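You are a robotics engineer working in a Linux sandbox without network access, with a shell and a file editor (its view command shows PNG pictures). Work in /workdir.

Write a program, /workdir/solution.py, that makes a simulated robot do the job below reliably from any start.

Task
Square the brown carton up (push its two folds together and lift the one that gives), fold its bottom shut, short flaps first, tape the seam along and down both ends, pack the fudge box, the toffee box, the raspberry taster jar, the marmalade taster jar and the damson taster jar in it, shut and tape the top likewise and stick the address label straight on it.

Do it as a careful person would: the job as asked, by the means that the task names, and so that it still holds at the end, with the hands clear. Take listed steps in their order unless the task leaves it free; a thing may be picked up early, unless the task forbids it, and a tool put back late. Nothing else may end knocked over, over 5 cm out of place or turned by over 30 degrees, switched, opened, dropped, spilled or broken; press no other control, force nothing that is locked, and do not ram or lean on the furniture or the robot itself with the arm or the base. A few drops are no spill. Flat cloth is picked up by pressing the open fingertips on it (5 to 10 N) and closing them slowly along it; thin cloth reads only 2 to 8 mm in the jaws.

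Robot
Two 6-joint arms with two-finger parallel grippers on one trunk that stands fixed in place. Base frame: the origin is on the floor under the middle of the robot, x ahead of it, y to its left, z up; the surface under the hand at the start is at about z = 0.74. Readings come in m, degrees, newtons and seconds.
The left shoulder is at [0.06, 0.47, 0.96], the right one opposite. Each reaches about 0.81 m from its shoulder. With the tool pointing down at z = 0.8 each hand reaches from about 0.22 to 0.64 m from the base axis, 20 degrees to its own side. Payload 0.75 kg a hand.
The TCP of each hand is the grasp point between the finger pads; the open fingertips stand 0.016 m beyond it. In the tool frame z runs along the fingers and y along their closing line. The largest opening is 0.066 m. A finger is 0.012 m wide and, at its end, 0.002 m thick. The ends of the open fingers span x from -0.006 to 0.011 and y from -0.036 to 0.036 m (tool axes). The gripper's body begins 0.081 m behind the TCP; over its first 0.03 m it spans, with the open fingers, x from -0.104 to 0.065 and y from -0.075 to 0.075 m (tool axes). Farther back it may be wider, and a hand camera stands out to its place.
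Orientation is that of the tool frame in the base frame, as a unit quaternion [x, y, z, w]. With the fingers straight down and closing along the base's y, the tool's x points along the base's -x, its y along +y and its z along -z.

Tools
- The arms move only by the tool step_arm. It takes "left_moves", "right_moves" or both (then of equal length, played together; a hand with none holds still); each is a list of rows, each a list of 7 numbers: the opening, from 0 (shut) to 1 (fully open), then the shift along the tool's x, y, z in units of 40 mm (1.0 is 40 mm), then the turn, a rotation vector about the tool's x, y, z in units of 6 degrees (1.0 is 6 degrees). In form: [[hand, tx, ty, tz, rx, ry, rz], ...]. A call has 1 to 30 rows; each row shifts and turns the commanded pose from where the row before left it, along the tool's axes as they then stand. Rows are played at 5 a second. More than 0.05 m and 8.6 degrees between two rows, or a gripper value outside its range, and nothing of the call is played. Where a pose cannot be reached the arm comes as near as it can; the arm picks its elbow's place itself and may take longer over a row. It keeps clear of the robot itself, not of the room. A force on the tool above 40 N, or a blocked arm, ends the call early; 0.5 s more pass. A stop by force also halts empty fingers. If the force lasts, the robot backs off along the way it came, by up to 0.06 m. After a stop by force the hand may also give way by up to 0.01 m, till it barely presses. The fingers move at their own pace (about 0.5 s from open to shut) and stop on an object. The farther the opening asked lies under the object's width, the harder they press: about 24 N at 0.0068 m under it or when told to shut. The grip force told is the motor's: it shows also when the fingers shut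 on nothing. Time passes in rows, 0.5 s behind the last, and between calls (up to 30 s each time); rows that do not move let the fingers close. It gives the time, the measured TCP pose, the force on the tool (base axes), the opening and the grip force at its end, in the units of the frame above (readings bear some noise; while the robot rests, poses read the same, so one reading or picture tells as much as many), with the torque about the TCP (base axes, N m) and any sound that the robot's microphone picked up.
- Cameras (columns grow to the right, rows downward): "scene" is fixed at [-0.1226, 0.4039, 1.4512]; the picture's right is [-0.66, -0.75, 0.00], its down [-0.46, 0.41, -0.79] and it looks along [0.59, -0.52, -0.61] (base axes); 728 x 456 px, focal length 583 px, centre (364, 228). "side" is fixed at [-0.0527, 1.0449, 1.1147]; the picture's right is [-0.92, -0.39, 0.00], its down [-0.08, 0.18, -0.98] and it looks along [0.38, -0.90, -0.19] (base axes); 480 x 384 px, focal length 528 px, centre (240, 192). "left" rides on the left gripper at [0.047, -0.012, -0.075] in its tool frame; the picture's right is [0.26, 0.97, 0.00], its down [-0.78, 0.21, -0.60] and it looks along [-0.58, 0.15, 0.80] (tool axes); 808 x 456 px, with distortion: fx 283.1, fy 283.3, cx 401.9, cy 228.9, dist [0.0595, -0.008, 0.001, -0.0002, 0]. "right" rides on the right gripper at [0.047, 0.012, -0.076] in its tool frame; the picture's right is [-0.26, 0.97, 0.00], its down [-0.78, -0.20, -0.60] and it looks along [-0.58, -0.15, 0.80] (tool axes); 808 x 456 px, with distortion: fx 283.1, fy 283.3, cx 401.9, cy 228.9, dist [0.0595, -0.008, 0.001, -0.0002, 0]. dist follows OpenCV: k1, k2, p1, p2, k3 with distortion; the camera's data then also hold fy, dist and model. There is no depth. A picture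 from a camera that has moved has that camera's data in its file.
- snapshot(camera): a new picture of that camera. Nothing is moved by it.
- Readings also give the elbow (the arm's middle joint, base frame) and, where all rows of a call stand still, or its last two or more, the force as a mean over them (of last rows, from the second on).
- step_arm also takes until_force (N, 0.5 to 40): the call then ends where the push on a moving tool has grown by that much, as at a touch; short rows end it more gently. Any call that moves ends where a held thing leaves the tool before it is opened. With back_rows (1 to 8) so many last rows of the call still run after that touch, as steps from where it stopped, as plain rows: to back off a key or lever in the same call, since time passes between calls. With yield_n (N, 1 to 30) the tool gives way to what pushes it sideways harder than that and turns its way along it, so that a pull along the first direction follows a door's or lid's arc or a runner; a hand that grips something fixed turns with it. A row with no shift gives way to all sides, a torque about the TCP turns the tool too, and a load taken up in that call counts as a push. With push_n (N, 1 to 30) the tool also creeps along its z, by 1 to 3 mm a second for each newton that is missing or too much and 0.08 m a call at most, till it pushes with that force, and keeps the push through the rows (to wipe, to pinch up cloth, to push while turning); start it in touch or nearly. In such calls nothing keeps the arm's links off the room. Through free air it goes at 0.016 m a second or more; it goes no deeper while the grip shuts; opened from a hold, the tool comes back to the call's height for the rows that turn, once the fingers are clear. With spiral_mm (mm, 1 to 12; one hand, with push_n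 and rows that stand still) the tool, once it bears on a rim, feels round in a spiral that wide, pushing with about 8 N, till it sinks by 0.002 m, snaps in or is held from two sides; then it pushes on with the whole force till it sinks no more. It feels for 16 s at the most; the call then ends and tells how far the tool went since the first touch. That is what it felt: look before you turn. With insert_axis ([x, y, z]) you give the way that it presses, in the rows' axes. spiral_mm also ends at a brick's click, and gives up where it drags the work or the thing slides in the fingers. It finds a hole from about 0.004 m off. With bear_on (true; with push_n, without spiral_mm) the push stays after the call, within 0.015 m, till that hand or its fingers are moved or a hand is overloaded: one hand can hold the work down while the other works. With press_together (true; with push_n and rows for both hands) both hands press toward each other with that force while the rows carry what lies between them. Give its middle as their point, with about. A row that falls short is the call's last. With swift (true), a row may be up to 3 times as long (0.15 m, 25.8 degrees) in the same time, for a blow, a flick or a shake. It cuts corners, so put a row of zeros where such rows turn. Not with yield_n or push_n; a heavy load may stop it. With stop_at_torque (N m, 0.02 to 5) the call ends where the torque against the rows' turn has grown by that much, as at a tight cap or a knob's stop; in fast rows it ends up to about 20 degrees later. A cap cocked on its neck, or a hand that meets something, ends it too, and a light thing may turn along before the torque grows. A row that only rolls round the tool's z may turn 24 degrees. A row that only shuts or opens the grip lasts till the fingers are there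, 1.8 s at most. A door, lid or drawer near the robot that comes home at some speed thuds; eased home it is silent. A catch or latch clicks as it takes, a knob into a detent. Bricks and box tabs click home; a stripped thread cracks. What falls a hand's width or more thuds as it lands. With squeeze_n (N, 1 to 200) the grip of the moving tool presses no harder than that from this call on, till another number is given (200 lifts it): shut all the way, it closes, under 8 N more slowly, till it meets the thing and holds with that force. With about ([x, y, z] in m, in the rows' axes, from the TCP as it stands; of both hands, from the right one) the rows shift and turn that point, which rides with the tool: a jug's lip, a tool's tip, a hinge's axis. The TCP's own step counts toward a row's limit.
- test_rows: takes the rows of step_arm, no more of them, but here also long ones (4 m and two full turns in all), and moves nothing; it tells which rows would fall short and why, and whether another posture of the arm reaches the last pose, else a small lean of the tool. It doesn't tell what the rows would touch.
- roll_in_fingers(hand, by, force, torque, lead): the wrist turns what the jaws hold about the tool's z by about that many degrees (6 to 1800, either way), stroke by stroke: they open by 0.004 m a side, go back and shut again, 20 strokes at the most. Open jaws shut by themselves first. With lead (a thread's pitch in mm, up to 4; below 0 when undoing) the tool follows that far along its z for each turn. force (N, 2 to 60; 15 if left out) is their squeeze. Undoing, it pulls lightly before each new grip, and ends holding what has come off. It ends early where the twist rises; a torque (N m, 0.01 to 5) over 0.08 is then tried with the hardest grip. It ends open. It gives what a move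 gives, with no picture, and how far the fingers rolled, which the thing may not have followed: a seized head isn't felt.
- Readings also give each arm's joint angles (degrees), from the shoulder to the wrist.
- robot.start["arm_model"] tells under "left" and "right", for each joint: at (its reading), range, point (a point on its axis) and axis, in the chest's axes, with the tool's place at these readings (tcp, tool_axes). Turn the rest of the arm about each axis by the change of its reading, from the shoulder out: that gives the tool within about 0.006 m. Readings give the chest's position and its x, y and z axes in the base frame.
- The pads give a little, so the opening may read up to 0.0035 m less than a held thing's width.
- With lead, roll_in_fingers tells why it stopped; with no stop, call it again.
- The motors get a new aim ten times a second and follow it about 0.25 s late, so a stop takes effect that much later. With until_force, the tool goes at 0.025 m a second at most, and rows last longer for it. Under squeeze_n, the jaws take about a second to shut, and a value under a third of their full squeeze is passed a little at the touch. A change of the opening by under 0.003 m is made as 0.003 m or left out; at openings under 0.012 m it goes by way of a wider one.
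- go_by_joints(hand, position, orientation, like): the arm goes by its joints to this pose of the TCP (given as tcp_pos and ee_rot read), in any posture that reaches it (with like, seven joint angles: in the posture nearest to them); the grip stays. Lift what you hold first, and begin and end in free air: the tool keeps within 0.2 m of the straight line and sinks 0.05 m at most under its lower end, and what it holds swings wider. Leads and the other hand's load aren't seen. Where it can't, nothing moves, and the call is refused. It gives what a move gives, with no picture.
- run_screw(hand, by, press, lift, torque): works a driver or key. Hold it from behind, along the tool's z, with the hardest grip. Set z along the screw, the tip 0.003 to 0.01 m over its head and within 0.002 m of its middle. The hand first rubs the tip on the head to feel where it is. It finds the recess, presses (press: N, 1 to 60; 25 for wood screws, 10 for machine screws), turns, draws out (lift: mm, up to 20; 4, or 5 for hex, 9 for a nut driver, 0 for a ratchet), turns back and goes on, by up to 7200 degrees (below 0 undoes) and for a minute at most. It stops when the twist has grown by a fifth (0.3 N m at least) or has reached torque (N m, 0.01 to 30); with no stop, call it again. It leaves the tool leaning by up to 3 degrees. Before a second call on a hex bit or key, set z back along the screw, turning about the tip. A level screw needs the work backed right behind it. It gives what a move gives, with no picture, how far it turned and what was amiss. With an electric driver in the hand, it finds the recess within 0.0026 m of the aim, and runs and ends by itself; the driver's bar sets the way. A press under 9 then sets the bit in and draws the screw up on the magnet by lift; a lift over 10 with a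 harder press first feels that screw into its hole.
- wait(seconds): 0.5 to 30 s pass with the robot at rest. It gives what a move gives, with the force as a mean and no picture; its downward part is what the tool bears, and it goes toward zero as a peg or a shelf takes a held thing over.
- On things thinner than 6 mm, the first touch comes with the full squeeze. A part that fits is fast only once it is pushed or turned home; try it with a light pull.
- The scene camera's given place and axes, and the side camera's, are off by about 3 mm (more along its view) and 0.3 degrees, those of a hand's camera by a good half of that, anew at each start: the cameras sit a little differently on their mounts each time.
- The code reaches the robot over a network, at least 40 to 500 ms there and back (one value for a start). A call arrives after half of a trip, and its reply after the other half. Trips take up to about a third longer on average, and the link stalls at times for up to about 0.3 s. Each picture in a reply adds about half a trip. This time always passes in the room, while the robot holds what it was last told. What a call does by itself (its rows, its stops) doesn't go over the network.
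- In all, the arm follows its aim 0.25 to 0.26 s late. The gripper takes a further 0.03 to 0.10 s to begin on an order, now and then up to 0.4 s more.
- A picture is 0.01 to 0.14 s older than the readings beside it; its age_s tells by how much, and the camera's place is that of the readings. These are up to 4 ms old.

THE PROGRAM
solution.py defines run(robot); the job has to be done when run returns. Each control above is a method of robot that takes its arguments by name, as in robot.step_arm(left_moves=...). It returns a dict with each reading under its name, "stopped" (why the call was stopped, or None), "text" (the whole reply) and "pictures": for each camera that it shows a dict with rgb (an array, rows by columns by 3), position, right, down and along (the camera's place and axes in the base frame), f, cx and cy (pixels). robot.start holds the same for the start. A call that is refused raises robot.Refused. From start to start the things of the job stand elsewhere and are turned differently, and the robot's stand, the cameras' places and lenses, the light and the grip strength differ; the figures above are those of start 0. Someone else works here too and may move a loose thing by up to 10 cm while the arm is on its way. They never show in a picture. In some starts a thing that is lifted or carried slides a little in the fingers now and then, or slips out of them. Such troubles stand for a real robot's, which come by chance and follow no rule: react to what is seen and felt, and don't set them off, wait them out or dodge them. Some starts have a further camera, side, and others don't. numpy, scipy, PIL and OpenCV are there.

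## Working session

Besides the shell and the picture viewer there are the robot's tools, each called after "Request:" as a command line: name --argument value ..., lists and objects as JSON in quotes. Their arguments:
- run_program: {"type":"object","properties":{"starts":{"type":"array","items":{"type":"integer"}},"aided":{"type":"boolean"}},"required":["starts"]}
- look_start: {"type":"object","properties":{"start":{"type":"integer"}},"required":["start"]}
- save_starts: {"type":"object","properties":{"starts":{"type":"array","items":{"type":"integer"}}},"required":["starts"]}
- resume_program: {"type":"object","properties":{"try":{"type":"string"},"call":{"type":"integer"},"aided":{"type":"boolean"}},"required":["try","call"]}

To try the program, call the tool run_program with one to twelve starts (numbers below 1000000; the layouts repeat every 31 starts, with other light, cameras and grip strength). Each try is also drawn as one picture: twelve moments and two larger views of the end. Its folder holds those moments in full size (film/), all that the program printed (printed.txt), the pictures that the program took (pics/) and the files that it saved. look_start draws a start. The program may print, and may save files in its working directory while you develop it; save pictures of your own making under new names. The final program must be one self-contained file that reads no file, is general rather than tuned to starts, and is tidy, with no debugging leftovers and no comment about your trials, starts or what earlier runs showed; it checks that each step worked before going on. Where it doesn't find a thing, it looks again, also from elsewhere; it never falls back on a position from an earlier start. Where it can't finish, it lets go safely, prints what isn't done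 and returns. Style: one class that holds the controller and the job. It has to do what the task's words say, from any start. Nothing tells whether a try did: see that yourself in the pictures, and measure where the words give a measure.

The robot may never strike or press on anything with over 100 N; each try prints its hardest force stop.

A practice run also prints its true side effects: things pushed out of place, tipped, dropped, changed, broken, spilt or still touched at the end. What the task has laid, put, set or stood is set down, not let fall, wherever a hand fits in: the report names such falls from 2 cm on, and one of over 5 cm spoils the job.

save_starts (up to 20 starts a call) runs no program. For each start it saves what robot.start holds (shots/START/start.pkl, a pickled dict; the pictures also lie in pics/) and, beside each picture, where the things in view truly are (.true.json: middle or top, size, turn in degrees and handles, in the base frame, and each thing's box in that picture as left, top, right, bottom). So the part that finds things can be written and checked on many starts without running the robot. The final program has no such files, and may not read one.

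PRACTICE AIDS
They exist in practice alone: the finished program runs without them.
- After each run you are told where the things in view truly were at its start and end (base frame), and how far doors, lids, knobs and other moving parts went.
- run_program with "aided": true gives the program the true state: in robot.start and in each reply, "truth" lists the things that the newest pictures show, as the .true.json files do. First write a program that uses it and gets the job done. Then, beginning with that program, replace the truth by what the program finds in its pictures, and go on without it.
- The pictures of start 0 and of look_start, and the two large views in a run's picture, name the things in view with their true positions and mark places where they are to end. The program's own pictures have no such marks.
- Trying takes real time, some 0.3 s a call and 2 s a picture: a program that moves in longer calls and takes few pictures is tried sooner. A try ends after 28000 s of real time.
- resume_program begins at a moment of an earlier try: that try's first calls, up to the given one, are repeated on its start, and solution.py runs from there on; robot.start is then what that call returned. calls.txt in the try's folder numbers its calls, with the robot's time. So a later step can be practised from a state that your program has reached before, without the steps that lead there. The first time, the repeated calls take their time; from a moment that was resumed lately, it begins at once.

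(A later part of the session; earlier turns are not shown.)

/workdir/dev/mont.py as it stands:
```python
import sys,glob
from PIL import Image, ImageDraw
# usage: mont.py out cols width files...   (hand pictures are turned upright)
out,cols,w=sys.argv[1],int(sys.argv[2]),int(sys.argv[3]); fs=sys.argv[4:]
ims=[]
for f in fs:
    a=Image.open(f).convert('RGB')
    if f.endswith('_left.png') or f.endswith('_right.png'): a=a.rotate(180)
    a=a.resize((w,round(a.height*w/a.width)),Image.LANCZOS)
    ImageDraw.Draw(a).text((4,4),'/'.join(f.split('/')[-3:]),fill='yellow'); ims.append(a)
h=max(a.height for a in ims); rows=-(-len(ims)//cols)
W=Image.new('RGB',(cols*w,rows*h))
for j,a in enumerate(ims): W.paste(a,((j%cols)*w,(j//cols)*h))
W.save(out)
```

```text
truly, parts that move: brown carton back wall turns from 90 (shut) to 0 (open) degrees: 178 at the start, 45 to 178 on the way, 92.3 at the end; brown carton back bottom flap turns from 90 (shut) to 0 (open) degrees: 0 at the start, -0.3 to 90.3 on the way, 90 at the end; brown carton back top flap turns from 90 (shut) to 0 (open) degrees: 0 at the start, -89.6 to 90.4 on the way, 90.1 at the end; brown carton left wall turns from 90 (shut) to 0 (open) degrees: 2 at the start, 2 to 135 on the way, 87.7 at the end; brown carton front bottom flap turns from 90 (shut) to 0 (open) degrees: 0 at the start, 0 to 90.4 on the way, 90 at the end; brown carton left bottom flap turns from 90 (shut) to 0 (open) degrees: 0 at the start, 0 to 139 on the way, 89.7 at the end; brown carton front top flap turns from 90 (shut) to 0 (open) degrees: 0 at the start, -93.8 to 90.3 on the way, 90.3 at the end; brown carton left top flap turns from 90 (shut) to 0 (open) degrees: 0 at the start, 0 to 137.9 on the way, 90 at the end
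The carton is packed, taped and labelled.

start 257: the program ran to its end; ended at 1506 s after 845 calls; force stops 0; side effects: none; picture: runs/095_start257/film.png
truly, at the start (base frame, m): brown carton middle [0.336, 0.001, 0.742], turned -100.0 degrees; fudge box middle [0.574, 0.005, 0.754], turned 21.0 degrees; brown carton inside top [0.292, 0.009, 0.818], turned -100.0 degrees; toffee box middle [0.569, -0.177, 0.757], turned 58.0 degrees; raspberry taster jar middle [0.288, 0.167, 0.761], turned -2.0 degrees; marmalade taster jar middle [0.376, 0.279, 0.761], turned -17.0 degrees; damson taster jar middle [0.489, 0.15, 0.761], turned 34.0 degrees; address label middle [0.605, 0.136, 0.815], turned -82.0 degrees; teal t-shirt middle [0.559, 0.411, 0.775], its own corners (two of the hem, then the upper outer ends) [[0.583, 0.351, 0.741], [0.536, 0.402, 0.741], [0.57, 0.517, 0.741], [0.598, 0.436, 0.741]], the middle of its top edge [0.58, 0.427, 0.817], 17% lying open; label feeder middle [0.631, 0.139, 0.777], turned -82.0 degrees; brown carton back bottom flap middle [0.223, -0.131, 0.751], turned to 0.0 degrees (shut 90.0, open 0.0); brown carton back wall middle [0.31, -0.147, 0.751], turned to 178.0 degrees (shut 90.0, open 0.0); brown carton left top flap middle [0.425, 0.016, 0.748], turned to 0.0 degrees (shut 90.0, open 0.0); brown carton left wall middle [0.342, 0.031, 0.748], turned to 2.0 degrees (shut 90.0, open 0.0); brown carton front bottom flap middle [0.249, 0.016, 0.742], turned to 0.0 degrees (shut 90.0, open 0.0); brown carton left bottom flap middle [0.258, 0.045, 0.748], turned to 0.0 degrees (shut 90.0, open 0.0)
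truly, at the end (base frame, m): brown carton middle [0.404, -0.032, 0.792], turned -41.0 degrees; fudge box middle [0.414, -0.123, 0.761], turned 49.0 degrees; brown carton inside top [0.354, -0.09, 0.748], turned -41.0 degrees; toffee box middle [0.31, -0.035, 0.764], turned 52.0 degrees; raspberry taster jar middle [0.349, -0.086, 0.766], turned 90.0 degrees; marmalade taster jar middle [0.338, -0.135, 0.766], turned 93.0 degrees; damson taster jar middle [0.393, -0.064, 0.766], turned 98.0 degrees; address label middle [0.382, -0.062, 0.845], turned -130.0 degrees; red tape gun middle [0.413, -0.357, 0.769], turned 7.0 degrees; brown carton right top flap middle [0.408, -0.138, 0.839], turned to 90.0 degrees (shut 90.0, open 0.0); brown carton back top flap middle [0.334, -0.124, 0.843], turned to 90.2 degrees (shut 90.0, open 0.0); teal t-shirt middle [0.559, 0.411, 0.775], its own corners (two of the hem, then the upper outer ends) [[0.583, 0.351, 0.741], [0.536, 0.402, 0.741], [0.57, 0.517, 0.741], [0.598, 0.436, 0.741]], the middle of its top edge [0.58, 0.427, 0.817], 17% lying open; brown carton back wall middle [0.309, -0.153, 0.792], turned to 92.5 degrees (shut 90.0, open 0.0); brown carton right wall middle [0.438, -0.162, 0.792], turned to 87.5 degrees (shut 90.0, open 0.0); brown carton front top flap middle [0.38, -0.061, 0.843], turned to 90.3 degrees (shut 90.0, open 0.0); brown carton left top flap middle [0.306, -0.047, 0.839], turned to 90.0 degrees (shut 90.0, open 0.0)
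truly, parts that move: brown carton back bottom flap turns from 90 (shut) to 0 (open) degrees: 0 at the start, -0.5 to 90.3 on the way, 90 at the end; brown carton back wall turns from 90 (shut) to 0 (open) degrees: 178 at the start, 45 to 178 on the way, 92.5 at the end; brown carton left top flap turns from 90 (shut) to 0 (open) degrees: 0 at the start, 0 to 131.5 on the way, 90 at the end; brown carton left wall turns from 90 (shut) to 0 (open) degrees: 2 at the start, 2 to 135 on the way, 87.5 at the end; brown carton front bottom flap turns from 90 (shut) to 0 (open) degrees: 0 at the start, -0.7 to 90.3 on the way, 90 at the end; brown carton left bottom flap turns from 90 (shut) to 0 (open) degrees: 0 at the start, 0 to 133.7 on the way, 89.7 at the end; brown carton back top flap turns from 90 (shut) to 0 (open) degrees: 0 at the start, -94.3 to 90.3 on the way, 90.2 at the end; brown carton right top flap turns from 90 (shut) to 0 (open) degrees: -0 at the start, -0 to 131.3 on the way, 90 at the end
The carton is packed, taped and labelled.

start 258: the program ran to its end; ended at 364 s after 249 calls; force stops 0; side effects: none; picture: runs/095_start258/film.png
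truly, at the start (base frame, m): brown carton middle [0.441, -0.084, 0.742], turned -102.0 degrees; fudge box middle [0.607, -0.119, 0.754], turned -85.0 degrees; brown carton inside top [0.398, -0.075, 0.818], turned -102.0 degrees; toffee box middle [0.605, -0.234, 0.757], turned -115.0 degrees; raspberry taster jar middle [0.371, 0.242, 0.761], turned -45.0 degrees; marmalade taster jar middle [0.416, 0.138, 0.761], turned -147.0 degrees; damson taster jar middle [0.287, 0.067, 0.761], turned 33.0 degrees; address label middle [0.555, 0.122, 0.815], turned -92.0 degrees; brown carton back bottom flap middle [0.324, -0.213, 0.751], turned to 0.0 degrees (shut 90.0, open 0.0); label feeder middle [0.581, 0.121, 0.777], turned -92.0 degrees; brown carton front bottom flap middle [0.354, -0.066, 0.742], turned to 0.0 degrees (shut 90.0, open 0.0); brown carton back wall middle [0.411, -0.231, 0.751], turned to 178.0 degrees (shut 90.0, open 0.0); brown carton left bottom flap middle [0.364, -0.037, 0.748], turned to 0.0 degrees (shut 90.0, open 0.0); brown carton left wall middle [0.447, -0.054, 0.748], turned to 2.0 degrees (shut 90.0, open 0.0); brown carton back top flap middle [0.498, -0.249, 0.751], turned to 0.0 degrees (shut 90.0, open 0.0); teal t-shirt middle [0.609, 0.361, 0.775], its own corners (two of the hem, then the upper outer ends) [[0.634, 0.301, 0.741], [0.586, 0.351, 0.741], [0.62, 0.467, 0.741], [0.648, 0.385, 0.741]], the middle of its top edge [0.631, 0.377, 0.817], 17% lying open
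truly, at the end (base frame, m): brown carton middle [0.408, 0.001, 0.866], turned -149.0 degrees; fudge box middle [0.563, -0.346, 0.754], turned 179.0 degrees; brown carton inside top [0.447, -0.064, 0.912], turned -149.0 degrees; toffee box middle [0.605, -0.234, 0.757], turned -115.0 degrees; raspberry taster jar middle [0.374, 0.392, 0.761], turned -45.0 degrees; marmalade taster jar middle [0.456, 0.392, 0.761], turned -148.0 degrees; damson taster jar middle [0.294, 0.394, 0.761], turned 33.0 degrees; address label middle [0.559, 0.014, 0.762], turned -83.0 degrees; brown carton back bottom flap middle [0.425, -0.149, 0.957], turned to 1.4 degrees (shut 90.0, open 0.0); brown carton right bottom flap middle [0.325, -0.128, 0.951], turned to 1.2 degrees (shut 90.0, open 0.0); brown carton back wall middle [0.427, -0.151, 0.868], turned to 114.5 degrees (shut 90.0, open 0.0); red tape gun middle [0.42, -0.461, 0.769], turned 10.0 degrees; brown carton right wall middle [0.326, -0.129, 0.866], turned to 65.5 degrees (shut 90.0, open 0.0); teal t-shirt middle [0.609, 0.361, 0.775], its own corners (two of the hem, then the upper outer ends) [[0.634, 0.301, 0.741], [0.586, 0.351, 0.741], [0.62, 0.467, 0.741], [0.648, 0.385, 0.741]], the middle of its top edge [0.631, 0.377, 0.817], 17% lying open; brown carton back top flap middle [0.429, -0.152, 0.779], turned to -0.9 degrees (shut 90.0, open 0.0); brown carton right top flap middle [0.328, -0.13, 0.781], turned to 1.3 degrees (shut 90.0, open 0.0)
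truly, parts that move: brown carton back bottom flap turns from 90 (shut) to 0 (open) degrees: 0 at the start, -14.3 to 1.4 on the way, 1.4 at the end; brown carton front bottom flap turns from 90 (shut) to 0 (open) degrees: 0 at the start, 0 to 10.6 on the way, 0.8 at the end; brown carton back wall turns from 90 (shut) to 0 (open) degrees: 178 at the start, 45 to 178 on the way, 114.5 at the end; brown carton left bottom flap turns from 90 (shut) to 0 (open) degrees: 0 at the start, -9.5 to 3.7 on the way, -0.7 at the end; brown carton left wall turns from 90 (shut) to 0 (open) degrees: 2 at the start, 2 to 135 on the way, 65.5 at the end; brown carton back top flap turns from 90 (shut) to 0 (open) degrees: 0 at the start, -8.4 to 0 on the way, -0.9 at the end; brown carton front top flap turns from 90 (shut) to 0 (open) degrees: 0 at the start, 0 to 11.7 on the way, 11.7 at the end; brown carton left top flap turns from 90 (shut) to 0 (open) degrees: 0 at the start, -10 to 6.5 on the way, -10 at the end
Mishap: the left hand cannot reach [ 0.52  -0.2    1.043].
Mishap: the left hand cannot reach [0.559 0.014 1.037].
Mishap: the left hand cannot reach [ 0.564 -0.175  1.041].
Not done: shutting and taping its bottom, turning it upright, opening its top, packing, shutting and taping its top, sticking the label on, taking the hands clear.

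start 259: the program ran to its end; ended at 1466 s after 853 calls; force stops 1, the hardest at 40 N; side effects: none; picture: runs/095_start259/film.png
truly, at the start (base frame, m): brown carton middle [0.408, -0.081, 0.742], turned -83.0 degrees; fudge box middle [0.592, -0.122, 0.754], turned 19.0 degrees; brown carton inside top [0.364, -0.087, 0.818], turned -83.0 degrees; toffee box middle [0.61, -0.241, 0.757], turned 61.0 degrees; raspberry taster jar middle [0.316, 0.165, 0.761], turned 157.0 degrees; marmalade taster jar middle [0.491, 0.119, 0.761], turned -101.0 degrees; damson taster jar middle [0.355, 0.084, 0.761], turned -60.0 degrees; address label middle [0.56, 0.002, 0.815], turned -79.0 degrees; brown carton back bottom flap middle [0.34, -0.241, 0.751], turned to 0.0 degrees (shut 90.0, open 0.0); brown carton back wall middle [0.428, -0.23, 0.751], turned to 178.0 degrees (shut 90.0, open 0.0); brown carton left bottom flap middle [0.32, -0.062, 0.748], turned to 0.0 degrees (shut 90.0, open 0.0); brown carton front bottom flap middle [0.32, -0.092, 0.742], turned to 0.0 degrees (shut 90.0, open 0.0); brown carton left wall middle [0.405, -0.051, 0.748], turned to 2.0 degrees (shut 90.0, open 0.0); brown carton back top flap middle [0.516, -0.218, 0.751], turned to 0.0 degrees (shut 90.0, open 0.0); brown carton left top flap middle [0.489, -0.04, 0.748], turned to 0.0 degrees (shut 90.0, open 0.0); brown carton front top flap middle [0.497, -0.07, 0.742], turned to 0.0 degrees (shut 90.0, open 0.0)
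truly, at the end (base frame, m): brown carton middle [0.383, -0.061, 0.792], turned -36.0 degrees; fudge box middle [0.398, -0.151, 0.761], turned 54.0 degrees; brown carton inside top [0.337, -0.123, 0.748], turned -36.0 degrees; toffee box middle [0.295, -0.074, 0.764], turned 55.0 degrees; raspberry taster jar middle [0.378, -0.095, 0.766], turned -74.0 degrees; marmalade taster jar middle [0.333, -0.118, 0.766], turned 60.0 degrees; damson taster jar middle [0.327, -0.167, 0.766], turned 55.0 degrees; address label middle [0.358, -0.102, 0.846], turned -136.0 degrees; brown carton right top flap middle [0.394, -0.167, 0.839], turned to 90.0 degrees (shut 90.0, open 0.0); brown carton back top flap middle [0.319, -0.158, 0.843], turned to 90.1 degrees (shut 90.0, open 0.0); red tape gun middle [0.443, -0.453, 0.769], turned 18.0 degrees; brown carton back wall middle [0.297, -0.188, 0.792], turned to 92.5 degrees (shut 90.0, open 0.0); brown carton right wall middle [0.426, -0.188, 0.792], turned to 87.5 degrees (shut 90.0, open 0.0); teal t-shirt middle [0.559, 0.311, 0.775], its own corners (two of the hem, then the upper outer ends) [[0.584, 0.251, 0.741], [0.536, 0.301, 0.741], [0.57, 0.417, 0.741], [0.598, 0.335, 0.741]], the middle of its top edge [0.581, 0.327, 0.817], 17% lying open; brown carton front top flap middle [0.36, -0.092, 0.843], turned to 90.3 degrees (shut 90.0, open 0.0); brown carton left top flap middle [0.285, -0.083, 0.839], turned to 90.0 degrees (shut 90.0, open 0.0)
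truly, parts that move: brown carton back bottom flap turns from 90 (shut) to 0 (open) degrees: 0 at the start, -1.5 to 90.3 on the way, 90 at the end; brown carton back wall turns from 90 (shut) to 0 (open) degrees: 178 at the start, 45 to 178 on the way, 92.5 at the end; brown carton left bottom flap turns from 90 (shut) to 0 (open) degrees: 0 at the start, 0 to 137.4 on the way, 89.7 at the end; brown carton front bottom flap turns from 90 (shut) to 0 (open) degrees: 0 at the start, -1.5 to 90.3 on the way, 90 at the end; brown carton left wall turns from 90 (shut) to 0 (open) degrees: 2 at the start, 2 to 135 on the way, 87.5 at the end; brown carton back top flap turns from 90 (shut) to 0 (open) degrees: 0 at the start, -92.1 to 90.3 on the way, 90.1 at the end; brown carton left top flap turns from 90 (shut) to 0 (open) degrees: 0 at the start, 0 to 134 on the way, 90 at the end; brown carton front top flap turns from 90 (shut) to 0 (open) degrees: 0 at the start, -93.1 to 90.3 on the way, 90.3 at the end
Mishap: stopped in row 7 (left hand): the force on the tool passed its limit at 40 N (the readings are from after the stop); the commanded pose is now the measured one.
The label is on, but it does not sit straight.
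The carton is packed, taped and labelled.

start 262: the program ran to its end; ended at 1755 s after 1033 calls; force stops 0; side effects: none; picture: runs/095_start262/film.png
truly, at the start (base frame, m): fudge box middle [0.694, -0.166, 0.754], turned 70.0 degrees; brown carton inside top [0.423, -0.092, 0.818], turned -91.0 degrees; toffee box middle [0.642, -0.285, 0.757], turned 157.0 degrees; raspberry taster jar middle [0.322, 0.182, 0.761], turned 172.0 degrees; marmalade taster jar middle [0.349, 0.082, 0.761], turned -84.0 degrees; damson taster jar middle [0.497, 0.165, 0.761], turned -164.0 degrees; address label middle [0.6, 0.072, 0.815], turned -77.0 degrees; brown carton back bottom flap middle [0.376, -0.241, 0.751], turned to 0.0 degrees (shut 90.0, open 0.0); brown carton back wall middle [0.465, -0.243, 0.751], turned to 178.0 degrees (shut 90.0, open 0.0); brown carton right bottom flap middle [0.38, -0.272, 0.744], turned to -0.0 degrees (shut 90.0, open 0.0); brown carton back top flap middle [0.554, -0.244, 0.751], turned to 0.0 degrees (shut 90.0, open 0.0); red tape gun middle [0.464, -0.426, 0.769], turned 5.0 degrees; brown carton right top flap middle [0.55, -0.274, 0.744], turned to -0.0 degrees (shut 90.0, open 0.0); brown carton front bottom flap middle [0.379, -0.092, 0.742], turned to 0.0 degrees (shut 90.0, open 0.0); brown carton left bottom flap middle [0.383, -0.062, 0.748], turned to 0.0 degrees (shut 90.0, open 0.0); brown carton left wall middle [0.468, -0.063, 0.748], turned to 2.0 degrees (shut 90.0, open 0.0)
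truly, at the end (base frame, m): brown carton middle [0.518, 0.012, 0.793], turned -87.0 degrees; fudge box middle [0.589, -0.2, 0.754], turned 62.0 degrees; brown carton inside top [0.441, 0.009, 0.748], turned -87.0 degrees; toffee box middle [0.588, -0.294, 0.757], turned 179.0 degrees; raspberry taster jar middle [0.328, 0.403, 0.761], turned 172.0 degrees; marmalade taster jar middle [0.404, 0.405, 0.761], turned -84.0 degrees; damson taster jar middle [0.546, 0.203, 0.761], turned 57.0 degrees; address label middle [0.6, 0.072, 0.815], turned -77.0 degrees; red tape gun middle [0.461, -0.422, 0.769], turned 12.0 degrees; brown carton left top flap middle [0.436, 0.112, 0.877], turned to 0.3 degrees (shut 90.0, open 0.0); brown carton right top flap middle [0.446, -0.101, 0.877], turned to 0.0 degrees (shut 90.0, open 0.0); teal t-shirt middle [0.609, 0.361, 0.775], its own corners (two of the hem, then the upper outer ends) [[0.634, 0.301, 0.741], [0.586, 0.351, 0.741], [0.62, 0.467, 0.741], [0.648, 0.385, 0.741]], the middle of its top edge [0.631, 0.377, 0.817], 17% lying open; brown carton left wall middle [0.436, 0.112, 0.793], turned to 87.6 degrees (shut 90.0, open 0.0); brown carton right wall middle [0.446, -0.101, 0.793], turned to 87.6 degrees (shut 90.0, open 0.0); brown carton back top flap middle [0.362, -0.001, 0.881], turned to -3.5 degrees (shut 90.0, open 0.0)
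truly, parts that move: brown carton back bottom flap turns from 90 (shut) to 0 (open) degrees: 0 at the start, -9.6 to 90.4 on the way, 90.2 at the end; brown carton back wall turns from 90 (shut) to 0 (open) degrees: 178 at the start, 45 to 178 on the way, 92.4 at the end; brown carton right bottom flap turns from 90 (shut) to 0 (open) degrees: -0 at the start, -0 to 137.4 on the way, 89.9 at the end; brown carton back top flap turns from 90 (shut) to 0 (open) degrees: 0 at the start, -5.6 to 1.9 on the way, -3.5 at the end; brown carton right top flap turns from 90 (shut) to 0 (open) degrees: -0 at the start, -0 to -0 on the way, 0 at the end; brown carton front bottom flap turns from 90 (shut) to 0 (open) degrees: 0 at the start, -48.3 to 90.4 on the way, 89.9 at the end; brown carton left bottom flap turns from 90 (shut) to 0 (open) degrees: 0 at the start, 0 to 138.2 on the way, 89.9 at the end; brown carton left wall turns from 90 (shut) to 0 (open) degrees: 2 at the start, 2 to 135 on the way, 87.6 at the end
Mishap: a flap has not come down.
Mishap: stopped in row 7 (right hand): the held thing left the tool; the commanded pose is now the measured one.
Mishap: the tape does not stick.
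Mishap: the tape does not stick.
Mishap: the tape does not stick.
Mishap: the flaps do not stay open.
Mishap: the left hand cannot reach [0.546 0.023 0.911].
Mishap: the left hand cannot reach [0.559 0.032 0.914].
Not done: opening its top, packing, shutting and taping its top, sticking the label on, taking the hands clear.

start 263: the program ran to its end; ended at 1666 s after 945 calls; force stops 0; side effects: none; picture: runs/095_start263/film.png
truly, at the start (base frame, m): brown carton middle [0.432, -0.073, 0.742], turned -84.0 degrees; fudge box middle [0.538, 0.124, 0.754], turned -76.0 degrees; brown carton inside top [0.388, -0.078, 0.818], turned -84.0 degrees; toffee box middle [0.627, -0.275, 0.757], turned 49.0 degrees; raspberry taster jar middle [0.381, 0.077, 0.761], turned -105.0 degrees; marmalade taster jar middle [0.457, 0.1, 0.761], turned -93.0 degrees; damson taster jar middle [0.37, 0.194, 0.761], turned 147.0 degrees; address label middle [0.641, 0.116, 0.815], turned -98.0 degrees; brown carton back wall middle [0.449, -0.222, 0.751], turned to 178.0 degrees (shut 90.0, open 0.0); brown carton back bottom flap middle [0.361, -0.232, 0.751], turned to 0.0 degrees (shut 90.0, open 0.0); brown carton back top flap middle [0.537, -0.212, 0.751], turned to 0.0 degrees (shut 90.0, open 0.0); red tape gun middle [0.448, -0.442, 0.769], turned 13.0 degrees; brown carton front bottom flap middle [0.344, -0.083, 0.742], turned to 0.0 degrees (shut 90.0, open 0.0); brown carton left wall middle [0.429, -0.043, 0.748], turned to 2.0 degrees (shut 90.0, open 0.0); brown carton front top flap middle [0.52, -0.063, 0.742], turned to 0.0 degrees (shut 90.0, open 0.0); brown carton left bottom flap middle [0.344, -0.053, 0.748], turned to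 0.0 degrees (shut 90.0, open 0.0)
truly, at the end (base frame, m): brown carton middle [0.408, -0.03, 0.792], turned -40.0 degrees; fudge box middle [0.421, -0.121, 0.761], turned -132.0 degrees; brown carton inside top [0.359, -0.089, 0.748], turned -40.0 degrees; toffee box middle [0.318, -0.035, 0.764], turned 48.0 degrees; raspberry taster jar middle [0.343, -0.132, 0.766], turned 9.0 degrees; marmalade taster jar middle [0.403, -0.06, 0.766], turned 3.0 degrees; damson taster jar middle [0.353, -0.083, 0.766], turned -134.0 degrees; address label middle [0.384, -0.064, 0.845], turned -130.0 degrees; red tape gun middle [0.451, -0.443, 0.769], turned 14.0 degrees; brown carton right top flap middle [0.413, -0.136, 0.839], turned to 90.0 degrees (shut 90.0, open 0.0); brown carton back top flap middle [0.338, -0.123, 0.843], turned to 90.2 degrees (shut 90.0, open 0.0); brown carton back wall middle [0.314, -0.152, 0.792], turned to 92.3 degrees (shut 90.0, open 0.0); brown carton right wall middle [0.443, -0.16, 0.792], turned to 87.7 degrees (shut 90.0, open 0.0); teal t-shirt middle [0.609, 0.361, 0.775], its own corners (two of the hem, then the upper outer ends) [[0.634, 0.301, 0.741], [0.586, 0.351, 0.741], [0.62, 0.467, 0.741], [0.648, 0.385, 0.741]], the middle of its top edge [0.63, 0.377, 0.817], 17% lying open; brown carton front top flap middle [0.383, -0.06, 0.843], turned to 90.3 degrees (shut 90.0, open 0.0); brown carton left top flap middle [0.309, -0.046, 0.839], turned to 90.0 degrees (shut 90.0, open 0.0)
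truly, parts that move: brown carton back wall turns from 90 (shut) to 0 (open) degrees: 178 at the start, 45 to 178 on the way, 92.3 at the end; brown carton back bottom flap turns from 90 (shut) to 0 (open) degrees: 0 at the start, -0.5 to 90.3 on the way, 90 at the end; brown carton back top flap turns from 90 (shut) to 0 (open) degrees: 0 at the start, -92.7 to 90.3 on the way, 90.2 at the end; brown carton front bottom flap turns from 90 (shut) to 0 (open) degrees: 0 at the start, -1.6 to 90.3 on the way, 90 at the end; brown carton left wall turns from 90 (shut) to 0 (open) degrees: 2 at the start, 2 to 135 on the way, 87.7 at the end; brown carton front top flap turns from 90 (shut) to 0 (open) degrees: 0 at the start, -94.3 to 90.3 on the way, 90.3 at the end; brown carton left bottom flap turns from 90 (shut) to 0 (open) degrees: 0 at the start, 0 to 138.3 on the way, 89.7 at the end; brown carton left top flap turns from 90 (shut) to 0 (open) degrees: 0 at the start, 0 to 130.7 on the way, 90 at the end
Mishap: stopped in row 4 (left hand): the held thing left the tool; the commanded pose is now the measured one.
Mishap: the tape gun has slipped in the fingers.
Mishap: the tape gun has slipped in the fingers.
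The carton is packed, taped and labelled.

start 264: the program ran to its end; ended at 1400 s after 856 calls; force stops 0; side effects: none; picture: runs/095_start264/film.png
truly, at the start (base frame, m): brown carton middle [0.32, 0.02, 0.742], turned -83.0 degrees; fudge box middle [0.571, -0.007, 0.754], turned -66.0 degrees; brown carton inside top [0.276, 0.014, 0.818], turned -83.0 degrees; toffee box middle [0.548, -0.174, 0.757], turned -162.0 degrees; raspberry taster jar middle [0.288, 0.337, 0.761], turned -121.0 degrees; marmalade taster jar middle [0.468, 0.202, 0.761], turned 172.0 degrees; damson taster jar middle [0.289, 0.187, 0.761], turned -75.0 degrees; address label middle [0.621, 0.179, 0.815], turned -63.0 degrees; brown carton back wall middle [0.339, -0.129, 0.751], turned to 178.0 degrees (shut 90.0, open 0.0); brown carton left wall middle [0.316, 0.05, 0.748], turned to 2.0 degrees (shut 90.0, open 0.0); brown carton back top flap middle [0.427, -0.118, 0.751], turned to 0.0 degrees (shut 90.0, open 0.0); brown carton front top flap middle [0.408, 0.031, 0.742], turned to 0.0 degrees (shut 90.0, open 0.0); brown carton left top flap middle [0.401, 0.06, 0.748], turned to 0.0 degrees (shut 90.0, open 0.0); brown carton back bottom flap middle [0.25, -0.14, 0.751], turned to 0.0 degrees (shut 90.0, open 0.0); brown carton front bottom flap middle [0.232, 0.009, 0.742], turned to 0.0 degrees (shut 90.0, open 0.0); brown carton left bottom flap middle [0.232, 0.039, 0.748], turned to 0.0 degrees (shut 90.0, open 0.0)
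truly, at the end (base frame, m): brown carton middle [0.413, -0.038, 0.792], turned -41.0 degrees; fudge box middle [0.421, -0.134, 0.761], turned 51.0 degrees; brown carton inside top [0.363, -0.095, 0.748], turned -41.0 degrees; toffee box middle [0.325, -0.039, 0.764], turned -129.0 degrees; raspberry taster jar middle [0.359, -0.093, 0.764], turned -27.0 degrees; marmalade taster jar middle [0.406, -0.068, 0.766], turned -109.0 degrees; damson taster jar middle [0.351, -0.138, 0.766], turned 38.0 degrees; address label middle [0.393, -0.07, 0.845], turned -130.0 degrees; red tape gun middle [0.408, -0.355, 0.769], turned 7.0 degrees; brown carton right top flap middle [0.415, -0.144, 0.839], turned to 90.0 degrees (shut 90.0, open 0.0); brown carton back top flap middle [0.342, -0.128, 0.843], turned to 90.1 degrees (shut 90.0, open 0.0); teal t-shirt middle [0.559, 0.461, 0.775], its own corners (two of the hem, then the upper outer ends) [[0.584, 0.401, 0.741], [0.536, 0.451, 0.741], [0.57, 0.567, 0.741], [0.598, 0.485, 0.741]], the middle of its top edge [0.581, 0.477, 0.817], 17% lying open; brown carton back wall middle [0.316, -0.157, 0.792], turned to 92.4 degrees (shut 90.0, open 0.0); brown carton right wall middle [0.445, -0.168, 0.792], turned to 87.6 degrees (shut 90.0, open 0.0); brown carton front top flap middle [0.388, -0.066, 0.843], turned to 90.3 degrees (shut 90.0, open 0.0); brown carton left top flap middle [0.314, -0.051, 0.839], turned to 90.0 degrees (shut 90.0, open 0.0)
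truly, parts that move: brown carton back wall turns from 90 (shut) to 0 (open) degrees: 178 at the start, 45 to 178 on the way, 92.4 at the end; brown carton left wall turns from 90 (shut) to 0 (open) degrees: 2 at the start, 2 to 135 on the way, 87.6 at the end; brown carton back top flap turns from 90 (shut) to 0 (open) degrees: 0 at the start, -95.8 to 90.3 on the way, 90.1 at the end; brown carton front top flap turns from 90 (shut) to 0 (open) degrees: 0 at the start, -84.2 to 90.3 on the way, 90.3 at the end; brown carton left top flap turns from 90 (shut) to 0 (open) degrees: 0 at the start, 0 to 129.8 on the way, 90 at the end; brown carton back bottom flap turns from 90 (shut) to 0 (open) degrees: 0 at the start, -0.8 to 90.3 on the way, 90 at the end; brown carton front bottom flap turns from 90 (shut) to 0 (open) degrees: 0 at the start, -1 to 90.3 on the way, 90 at the end; brown carton left bottom flap turns from 90 (shut) to 0 (open) degrees: 0 at the start, 0 to 130.8 on the way, 89.7 at the end
The carton is packed, taped and labelled.

start 268: the program ran to its end; ended at 1803 s after 869 calls; force stops 0; side effects: none; picture: runs/095_start268/film.png
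truly, at the start (base frame, m): brown carton middle [0.47, 0.085, 0.742], turned -90.0 degrees; fudge box middle [0.64, 0.092, 0.754], turned -79.0 degrees; brown carton inside top [0.425, 0.085, 0.818], turned -90.0 degrees; toffee box middle [0.645, -0.145, 0.757], turned 40.0 degrees; raspberry taster jar middle [0.322, 0.265, 0.761], turned -81.0 degrees; marmalade taster jar middle [0.455, 0.303, 0.761], turned 38.0 degrees; damson taster jar middle [0.586, 0.25, 0.761], turned -91.0 degrees; address label middle [0.68, 0.22, 0.815], turned -90.0 degrees; brown carton back bottom flap middle [0.381, -0.065, 0.751], turned to 0.0 degrees (shut 90.0, open 0.0); brown carton right bottom flap middle [0.385, -0.095, 0.744], turned to -0.0 degrees (shut 90.0, open 0.0); brown carton back wall middle [0.47, -0.065, 0.751], turned to 178.0 degrees (shut 90.0, open 0.0); brown carton front bottom flap middle [0.381, 0.085, 0.742], turned to 0.0 degrees (shut 90.0, open 0.0); brown carton right wall middle [0.47, -0.095, 0.744], turned to 2.0 degrees (shut 90.0, open 0.0); brown carton left bottom flap middle [0.385, 0.115, 0.748], turned to 0.0 degrees (shut 90.0, open 0.0); brown carton left wall middle [0.47, 0.115, 0.748], turned to 2.0 degrees (shut 90.0, open 0.0); brown carton back top flap middle [0.559, -0.065, 0.751], turned to 0.0 degrees (shut 90.0, open 0.0)
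truly, at the end (base frame, m): brown carton middle [0.414, -0.037, 0.792], turned -43.0 degrees; fudge box middle [0.423, -0.13, 0.761], turned 49.0 degrees; brown carton inside top [0.362, -0.093, 0.748], turned -43.0 degrees; toffee box middle [0.325, -0.036, 0.764], turned 47.0 degrees; raspberry taster jar middle [0.405, -0.071, 0.766], turned 28.0 degrees; marmalade taster jar middle [0.342, -0.135, 0.764], turned 141.0 degrees; damson taster jar middle [0.355, -0.087, 0.766], turned -29.0 degrees; address label middle [0.386, -0.065, 0.845], turned -133.0 degrees; brown carton right top flap middle [0.414, -0.143, 0.839], turned to 90.0 degrees (shut 90.0, open 0.0); brown carton back top flap middle [0.34, -0.126, 0.843], turned to 90.1 degrees (shut 90.0, open 0.0); red tape gun middle [0.48, -0.301, 0.769], turned 12.0 degrees; brown carton right wall middle [0.443, -0.168, 0.792], turned to 87.5 degrees (shut 90.0, open 0.0); brown carton back wall middle [0.314, -0.154, 0.792], turned to 92.5 degrees (shut 90.0, open 0.0); brown carton front top flap middle [0.388, -0.065, 0.843], turned to 90.3 degrees (shut 90.0, open 0.0); brown carton left top flap middle [0.315, -0.048, 0.839], turned to 90.0 degrees (shut 90.0, open 0.0); brown carton back bottom flap middle [0.34, -0.126, 0.742], turned to 90.0 degrees (shut 90.0, open 0.0)
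truly, parts that move: brown carton back bottom flap turns from 90 (shut) to 0 (open) degrees: 0 at the start, -2.1 to 90.3 on the way, 90 at the end; brown carton right bottom flap turns from 90 (shut) to 0 (open) degrees: -0 at the start, -0 to 134.3 on the way, 89.7 at the end; brown carton back wall turns from 90 (shut) to 0 (open) degrees: 178 at the start, 45 to 178 on the way, 92.5 at the end; brown carton front bottom flap turns from 90 (shut) to 0 (open) degrees: 0 at the start, -0.6 to 90.3 on the way, 90 at the end; brown carton right wall turns from 90 (shut) to 0 (open) degrees: 2 at the start, 2 to 135 on the way, 87.5 at the end; brown carton left bottom flap turns from 90 (shut) to 0 (open) degrees: 0 at the start, 0 to 130.1 on the way, 89.7 at the end; brown carton left wall turns from 90 (shut) to 0 (open) degrees: 2 at the start, 2 to 135 on the way, 87.5 at the end; brown carton back top flap turns from 90 (shut) to 0 (open) degrees: 0 at the start, -95.1 to 90.4 on the way, 90.1 at the end
The carton is packed, taped and labelled.
```

```bash
cd /workdir; ls -ld --time-style=full-iso runs/095* | cut -c40-; diff bak/final_089.py bak/final_095.py | head -70; python3 dev/mont.py pics/a.png 2 800 runs/095_start248/film.png runs/095_start252/film.png runs/095_start258/film.png runs/095_start262/film.png
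```

```text
1 04:28:11.528753230 +0000 runs/095_start248
1 04:23:11.768742274 +0000 runs/095_start252
1 04:42:47.692785253 +0000 runs/095_start255
1 04:40:00.604779147 +0000 runs/095_start257
1 04:15:12.588724761 +0000 runs/095_start258
1 04:40:26.108780079 +0000 runs/095_start259
1 04:46:59.640794462 +0000 runs/095_start262
1 04:43:15.520786271 +0000 runs/095_start263
1 04:38:46.244776429 +0000 runs/095_start264
1 04:44:56.916789977 +0000 runs/095_start268
18a19
> SHORTFALL = r'(left|right) hand out of reach.*?\(row (\d+):.*?short by ([\d.]+) m and ([\d.]+) degrees'
561a563,566
> class Shortfall(Mishap):
>     """An arm has stopped well short of its aim, which it cannot reach."""
> 
> 
645a651
>         before = {h: (self.command[h], [self.aim[h], *path]) for h, path in paths.items()}
653d658
<         replies = ''
658,671c663,688
<             replies += self.reading['text']
<             if self.reading['stopped'] or 'commanded pose is now' in replies:
<                 self.break_off(HANDS, self.reading['stopped'] or 'a move fell short')
<         shortfalls = re.findall(r'(left|right) hand out of reach.*?short by ([\d.]+) m and ([\d.]+) degrees', replies)
<         short = {h for h, way, angle in shortfalls if float(way) > 0.01 or float(angle) > 2}
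<         if short:
<             self.break_off(short, 'a move fell short')
< 
<     def break_off(self, hands, reason):
<         """The robot has given up the hands' commands and holds them where they are."""
<         for h in hands:
<             self.command[h], self.lag[h], self.trim[h] = self.joints(h), np.zeros(6), np.zeros(6)
<             self.aim[h] = Aim(*self.pose(h), self.aim[h].grip)
<         raise Mishap(reason)
---
>             if self.reading['stopped'] or 'commanded pose is now' in self.reading['text']:
>                 for h in HANDS:
>                     self.command[h], self.lag[h], self.trim[h] = self.joints(h), np.zeros(6), np.zeros(6)
>                     self.aim[h] = Aim(*self.pose(h), self.aim[h].grip)
>                 raise Mishap(self.reading['stopped'] or 'a move was broken off')
>             short = {h: rest for h, *rest in re.findall(SHORTFALL, self.reading['text'])}
>             if short:
>                 last = first + min(int(row) for row, _, _ in short.values()) - 1
>                 for h, (command, aims) in before.items():
>                     reached = aims[np.searchsorted(np.cumsum(parts), last, side='right')]
>                     self.rewind(h, command, rows[h][:last + 1], reached, np.array(short.get(h, (0, 0, 0))[1:], float))
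>                 if any(np.linalg.norm(self.aim[h].p - path[-1].p) + np.linalg.norm(log(self.aim[h].R.T @ path[-1].R)) / 10 > 0.03
>                        for h, path in paths.items()):
>                     raise Shortfall('a move fell short')
>                 return
> 
>     def rewind(self, hand, command, played, reached, missing):
>         """A row that falls short is the call's last; works out from the rows played what the robot now holds."""
>         p, R = forward(hand, command)
>         steps = played[:, 1:].reshape(-1, 2, 3) * [[0.04], [6]]
>         steps[-1] *= np.clip(1 - missing / (np.linalg.norm(steps[-1], axis=1) + 1e-9), 0, 1)[:, None]
>         for shift, twist in steps:
>             p, R = p + R @ shift, R @ exp(np.radians(twist))
>         q = inverse(hand, p, R)
>         self.command[hand], self.lag[hand] = self.joints(hand) if q is None else q, np.zeros(6)
>         self.aim[hand] = reached._replace(grip=played[-1, 0])
2054c2071,2072
<         self.move(0.08, **{hand: [aim, *itertools.takewhile(lambda a: leeway(inverse(hand, a.p, a.R)) > -2, way)]})
---
>         with contextlib.suppress(Shortfall):
>             self.move(0.08, **{hand: [aim, *itertools.takewhile(lambda a: leeway(inverse(hand, a.p, a.R)) > -2, way)]})
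```

View /workdir/pics/a.png

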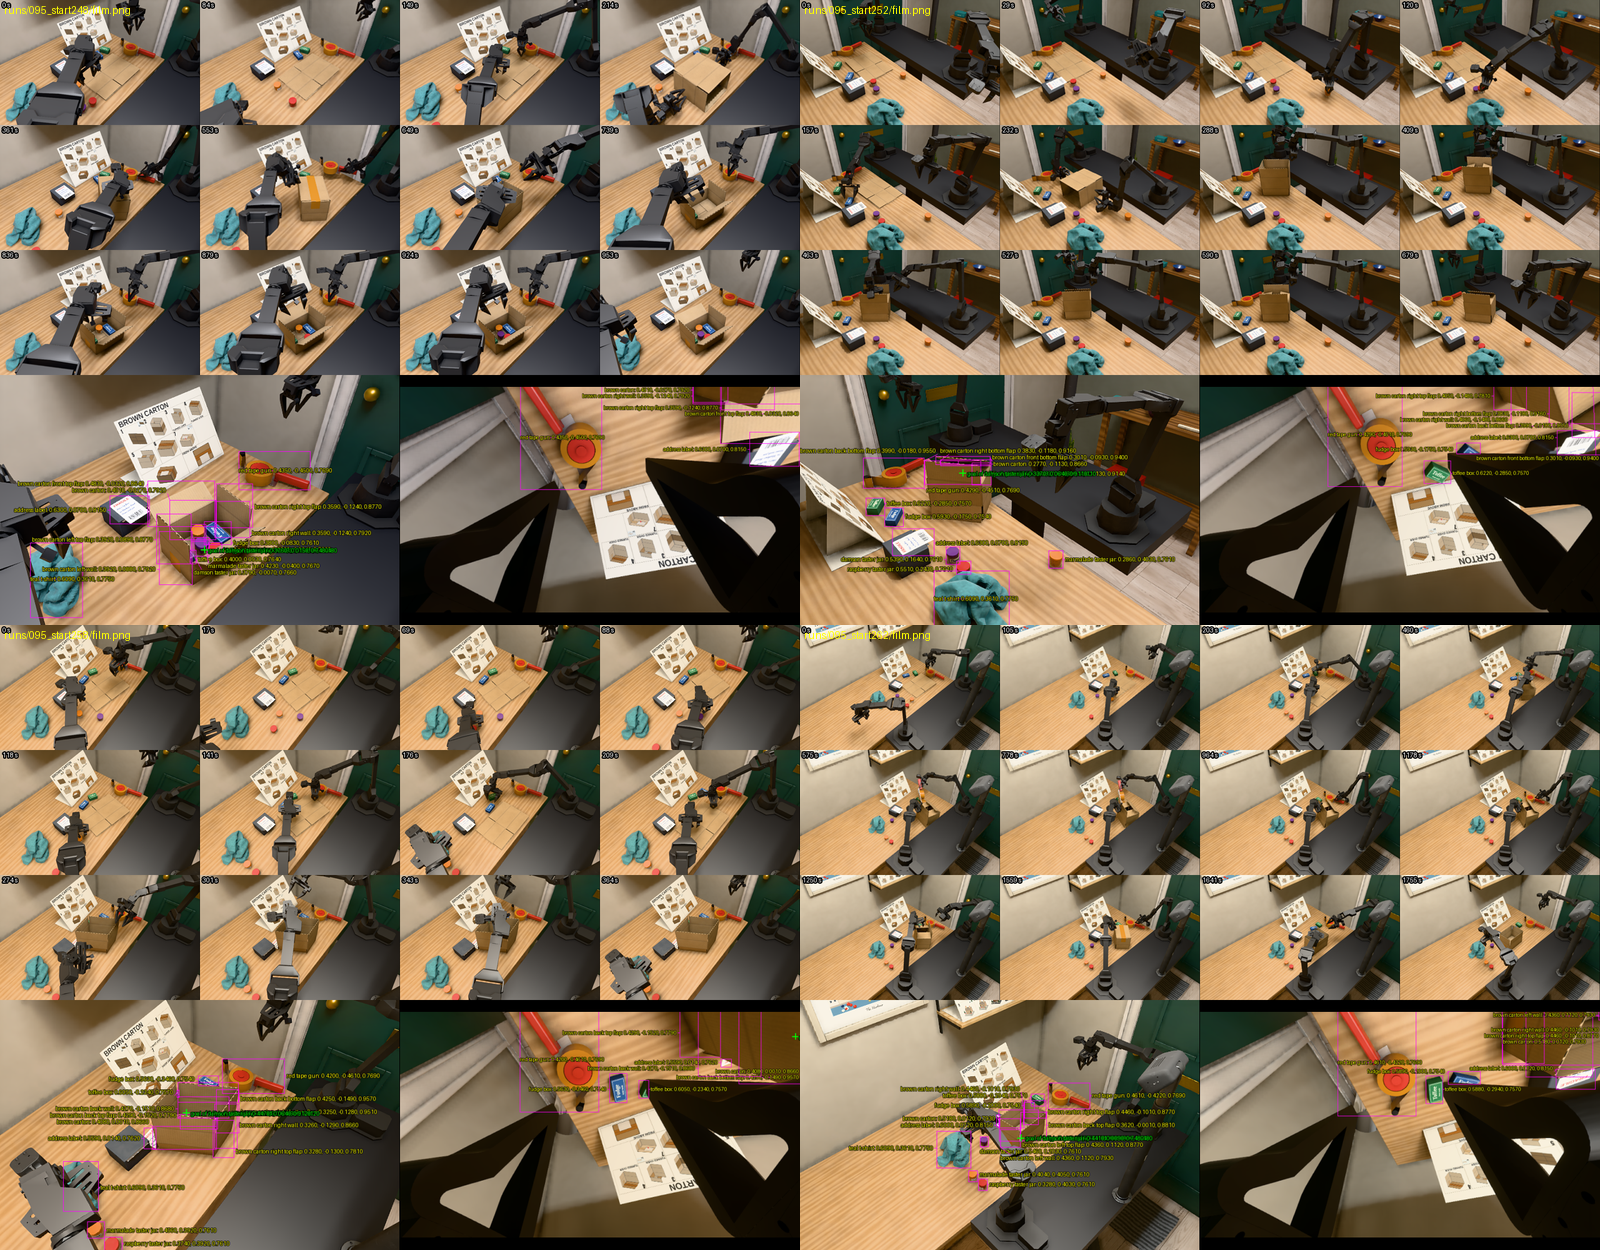

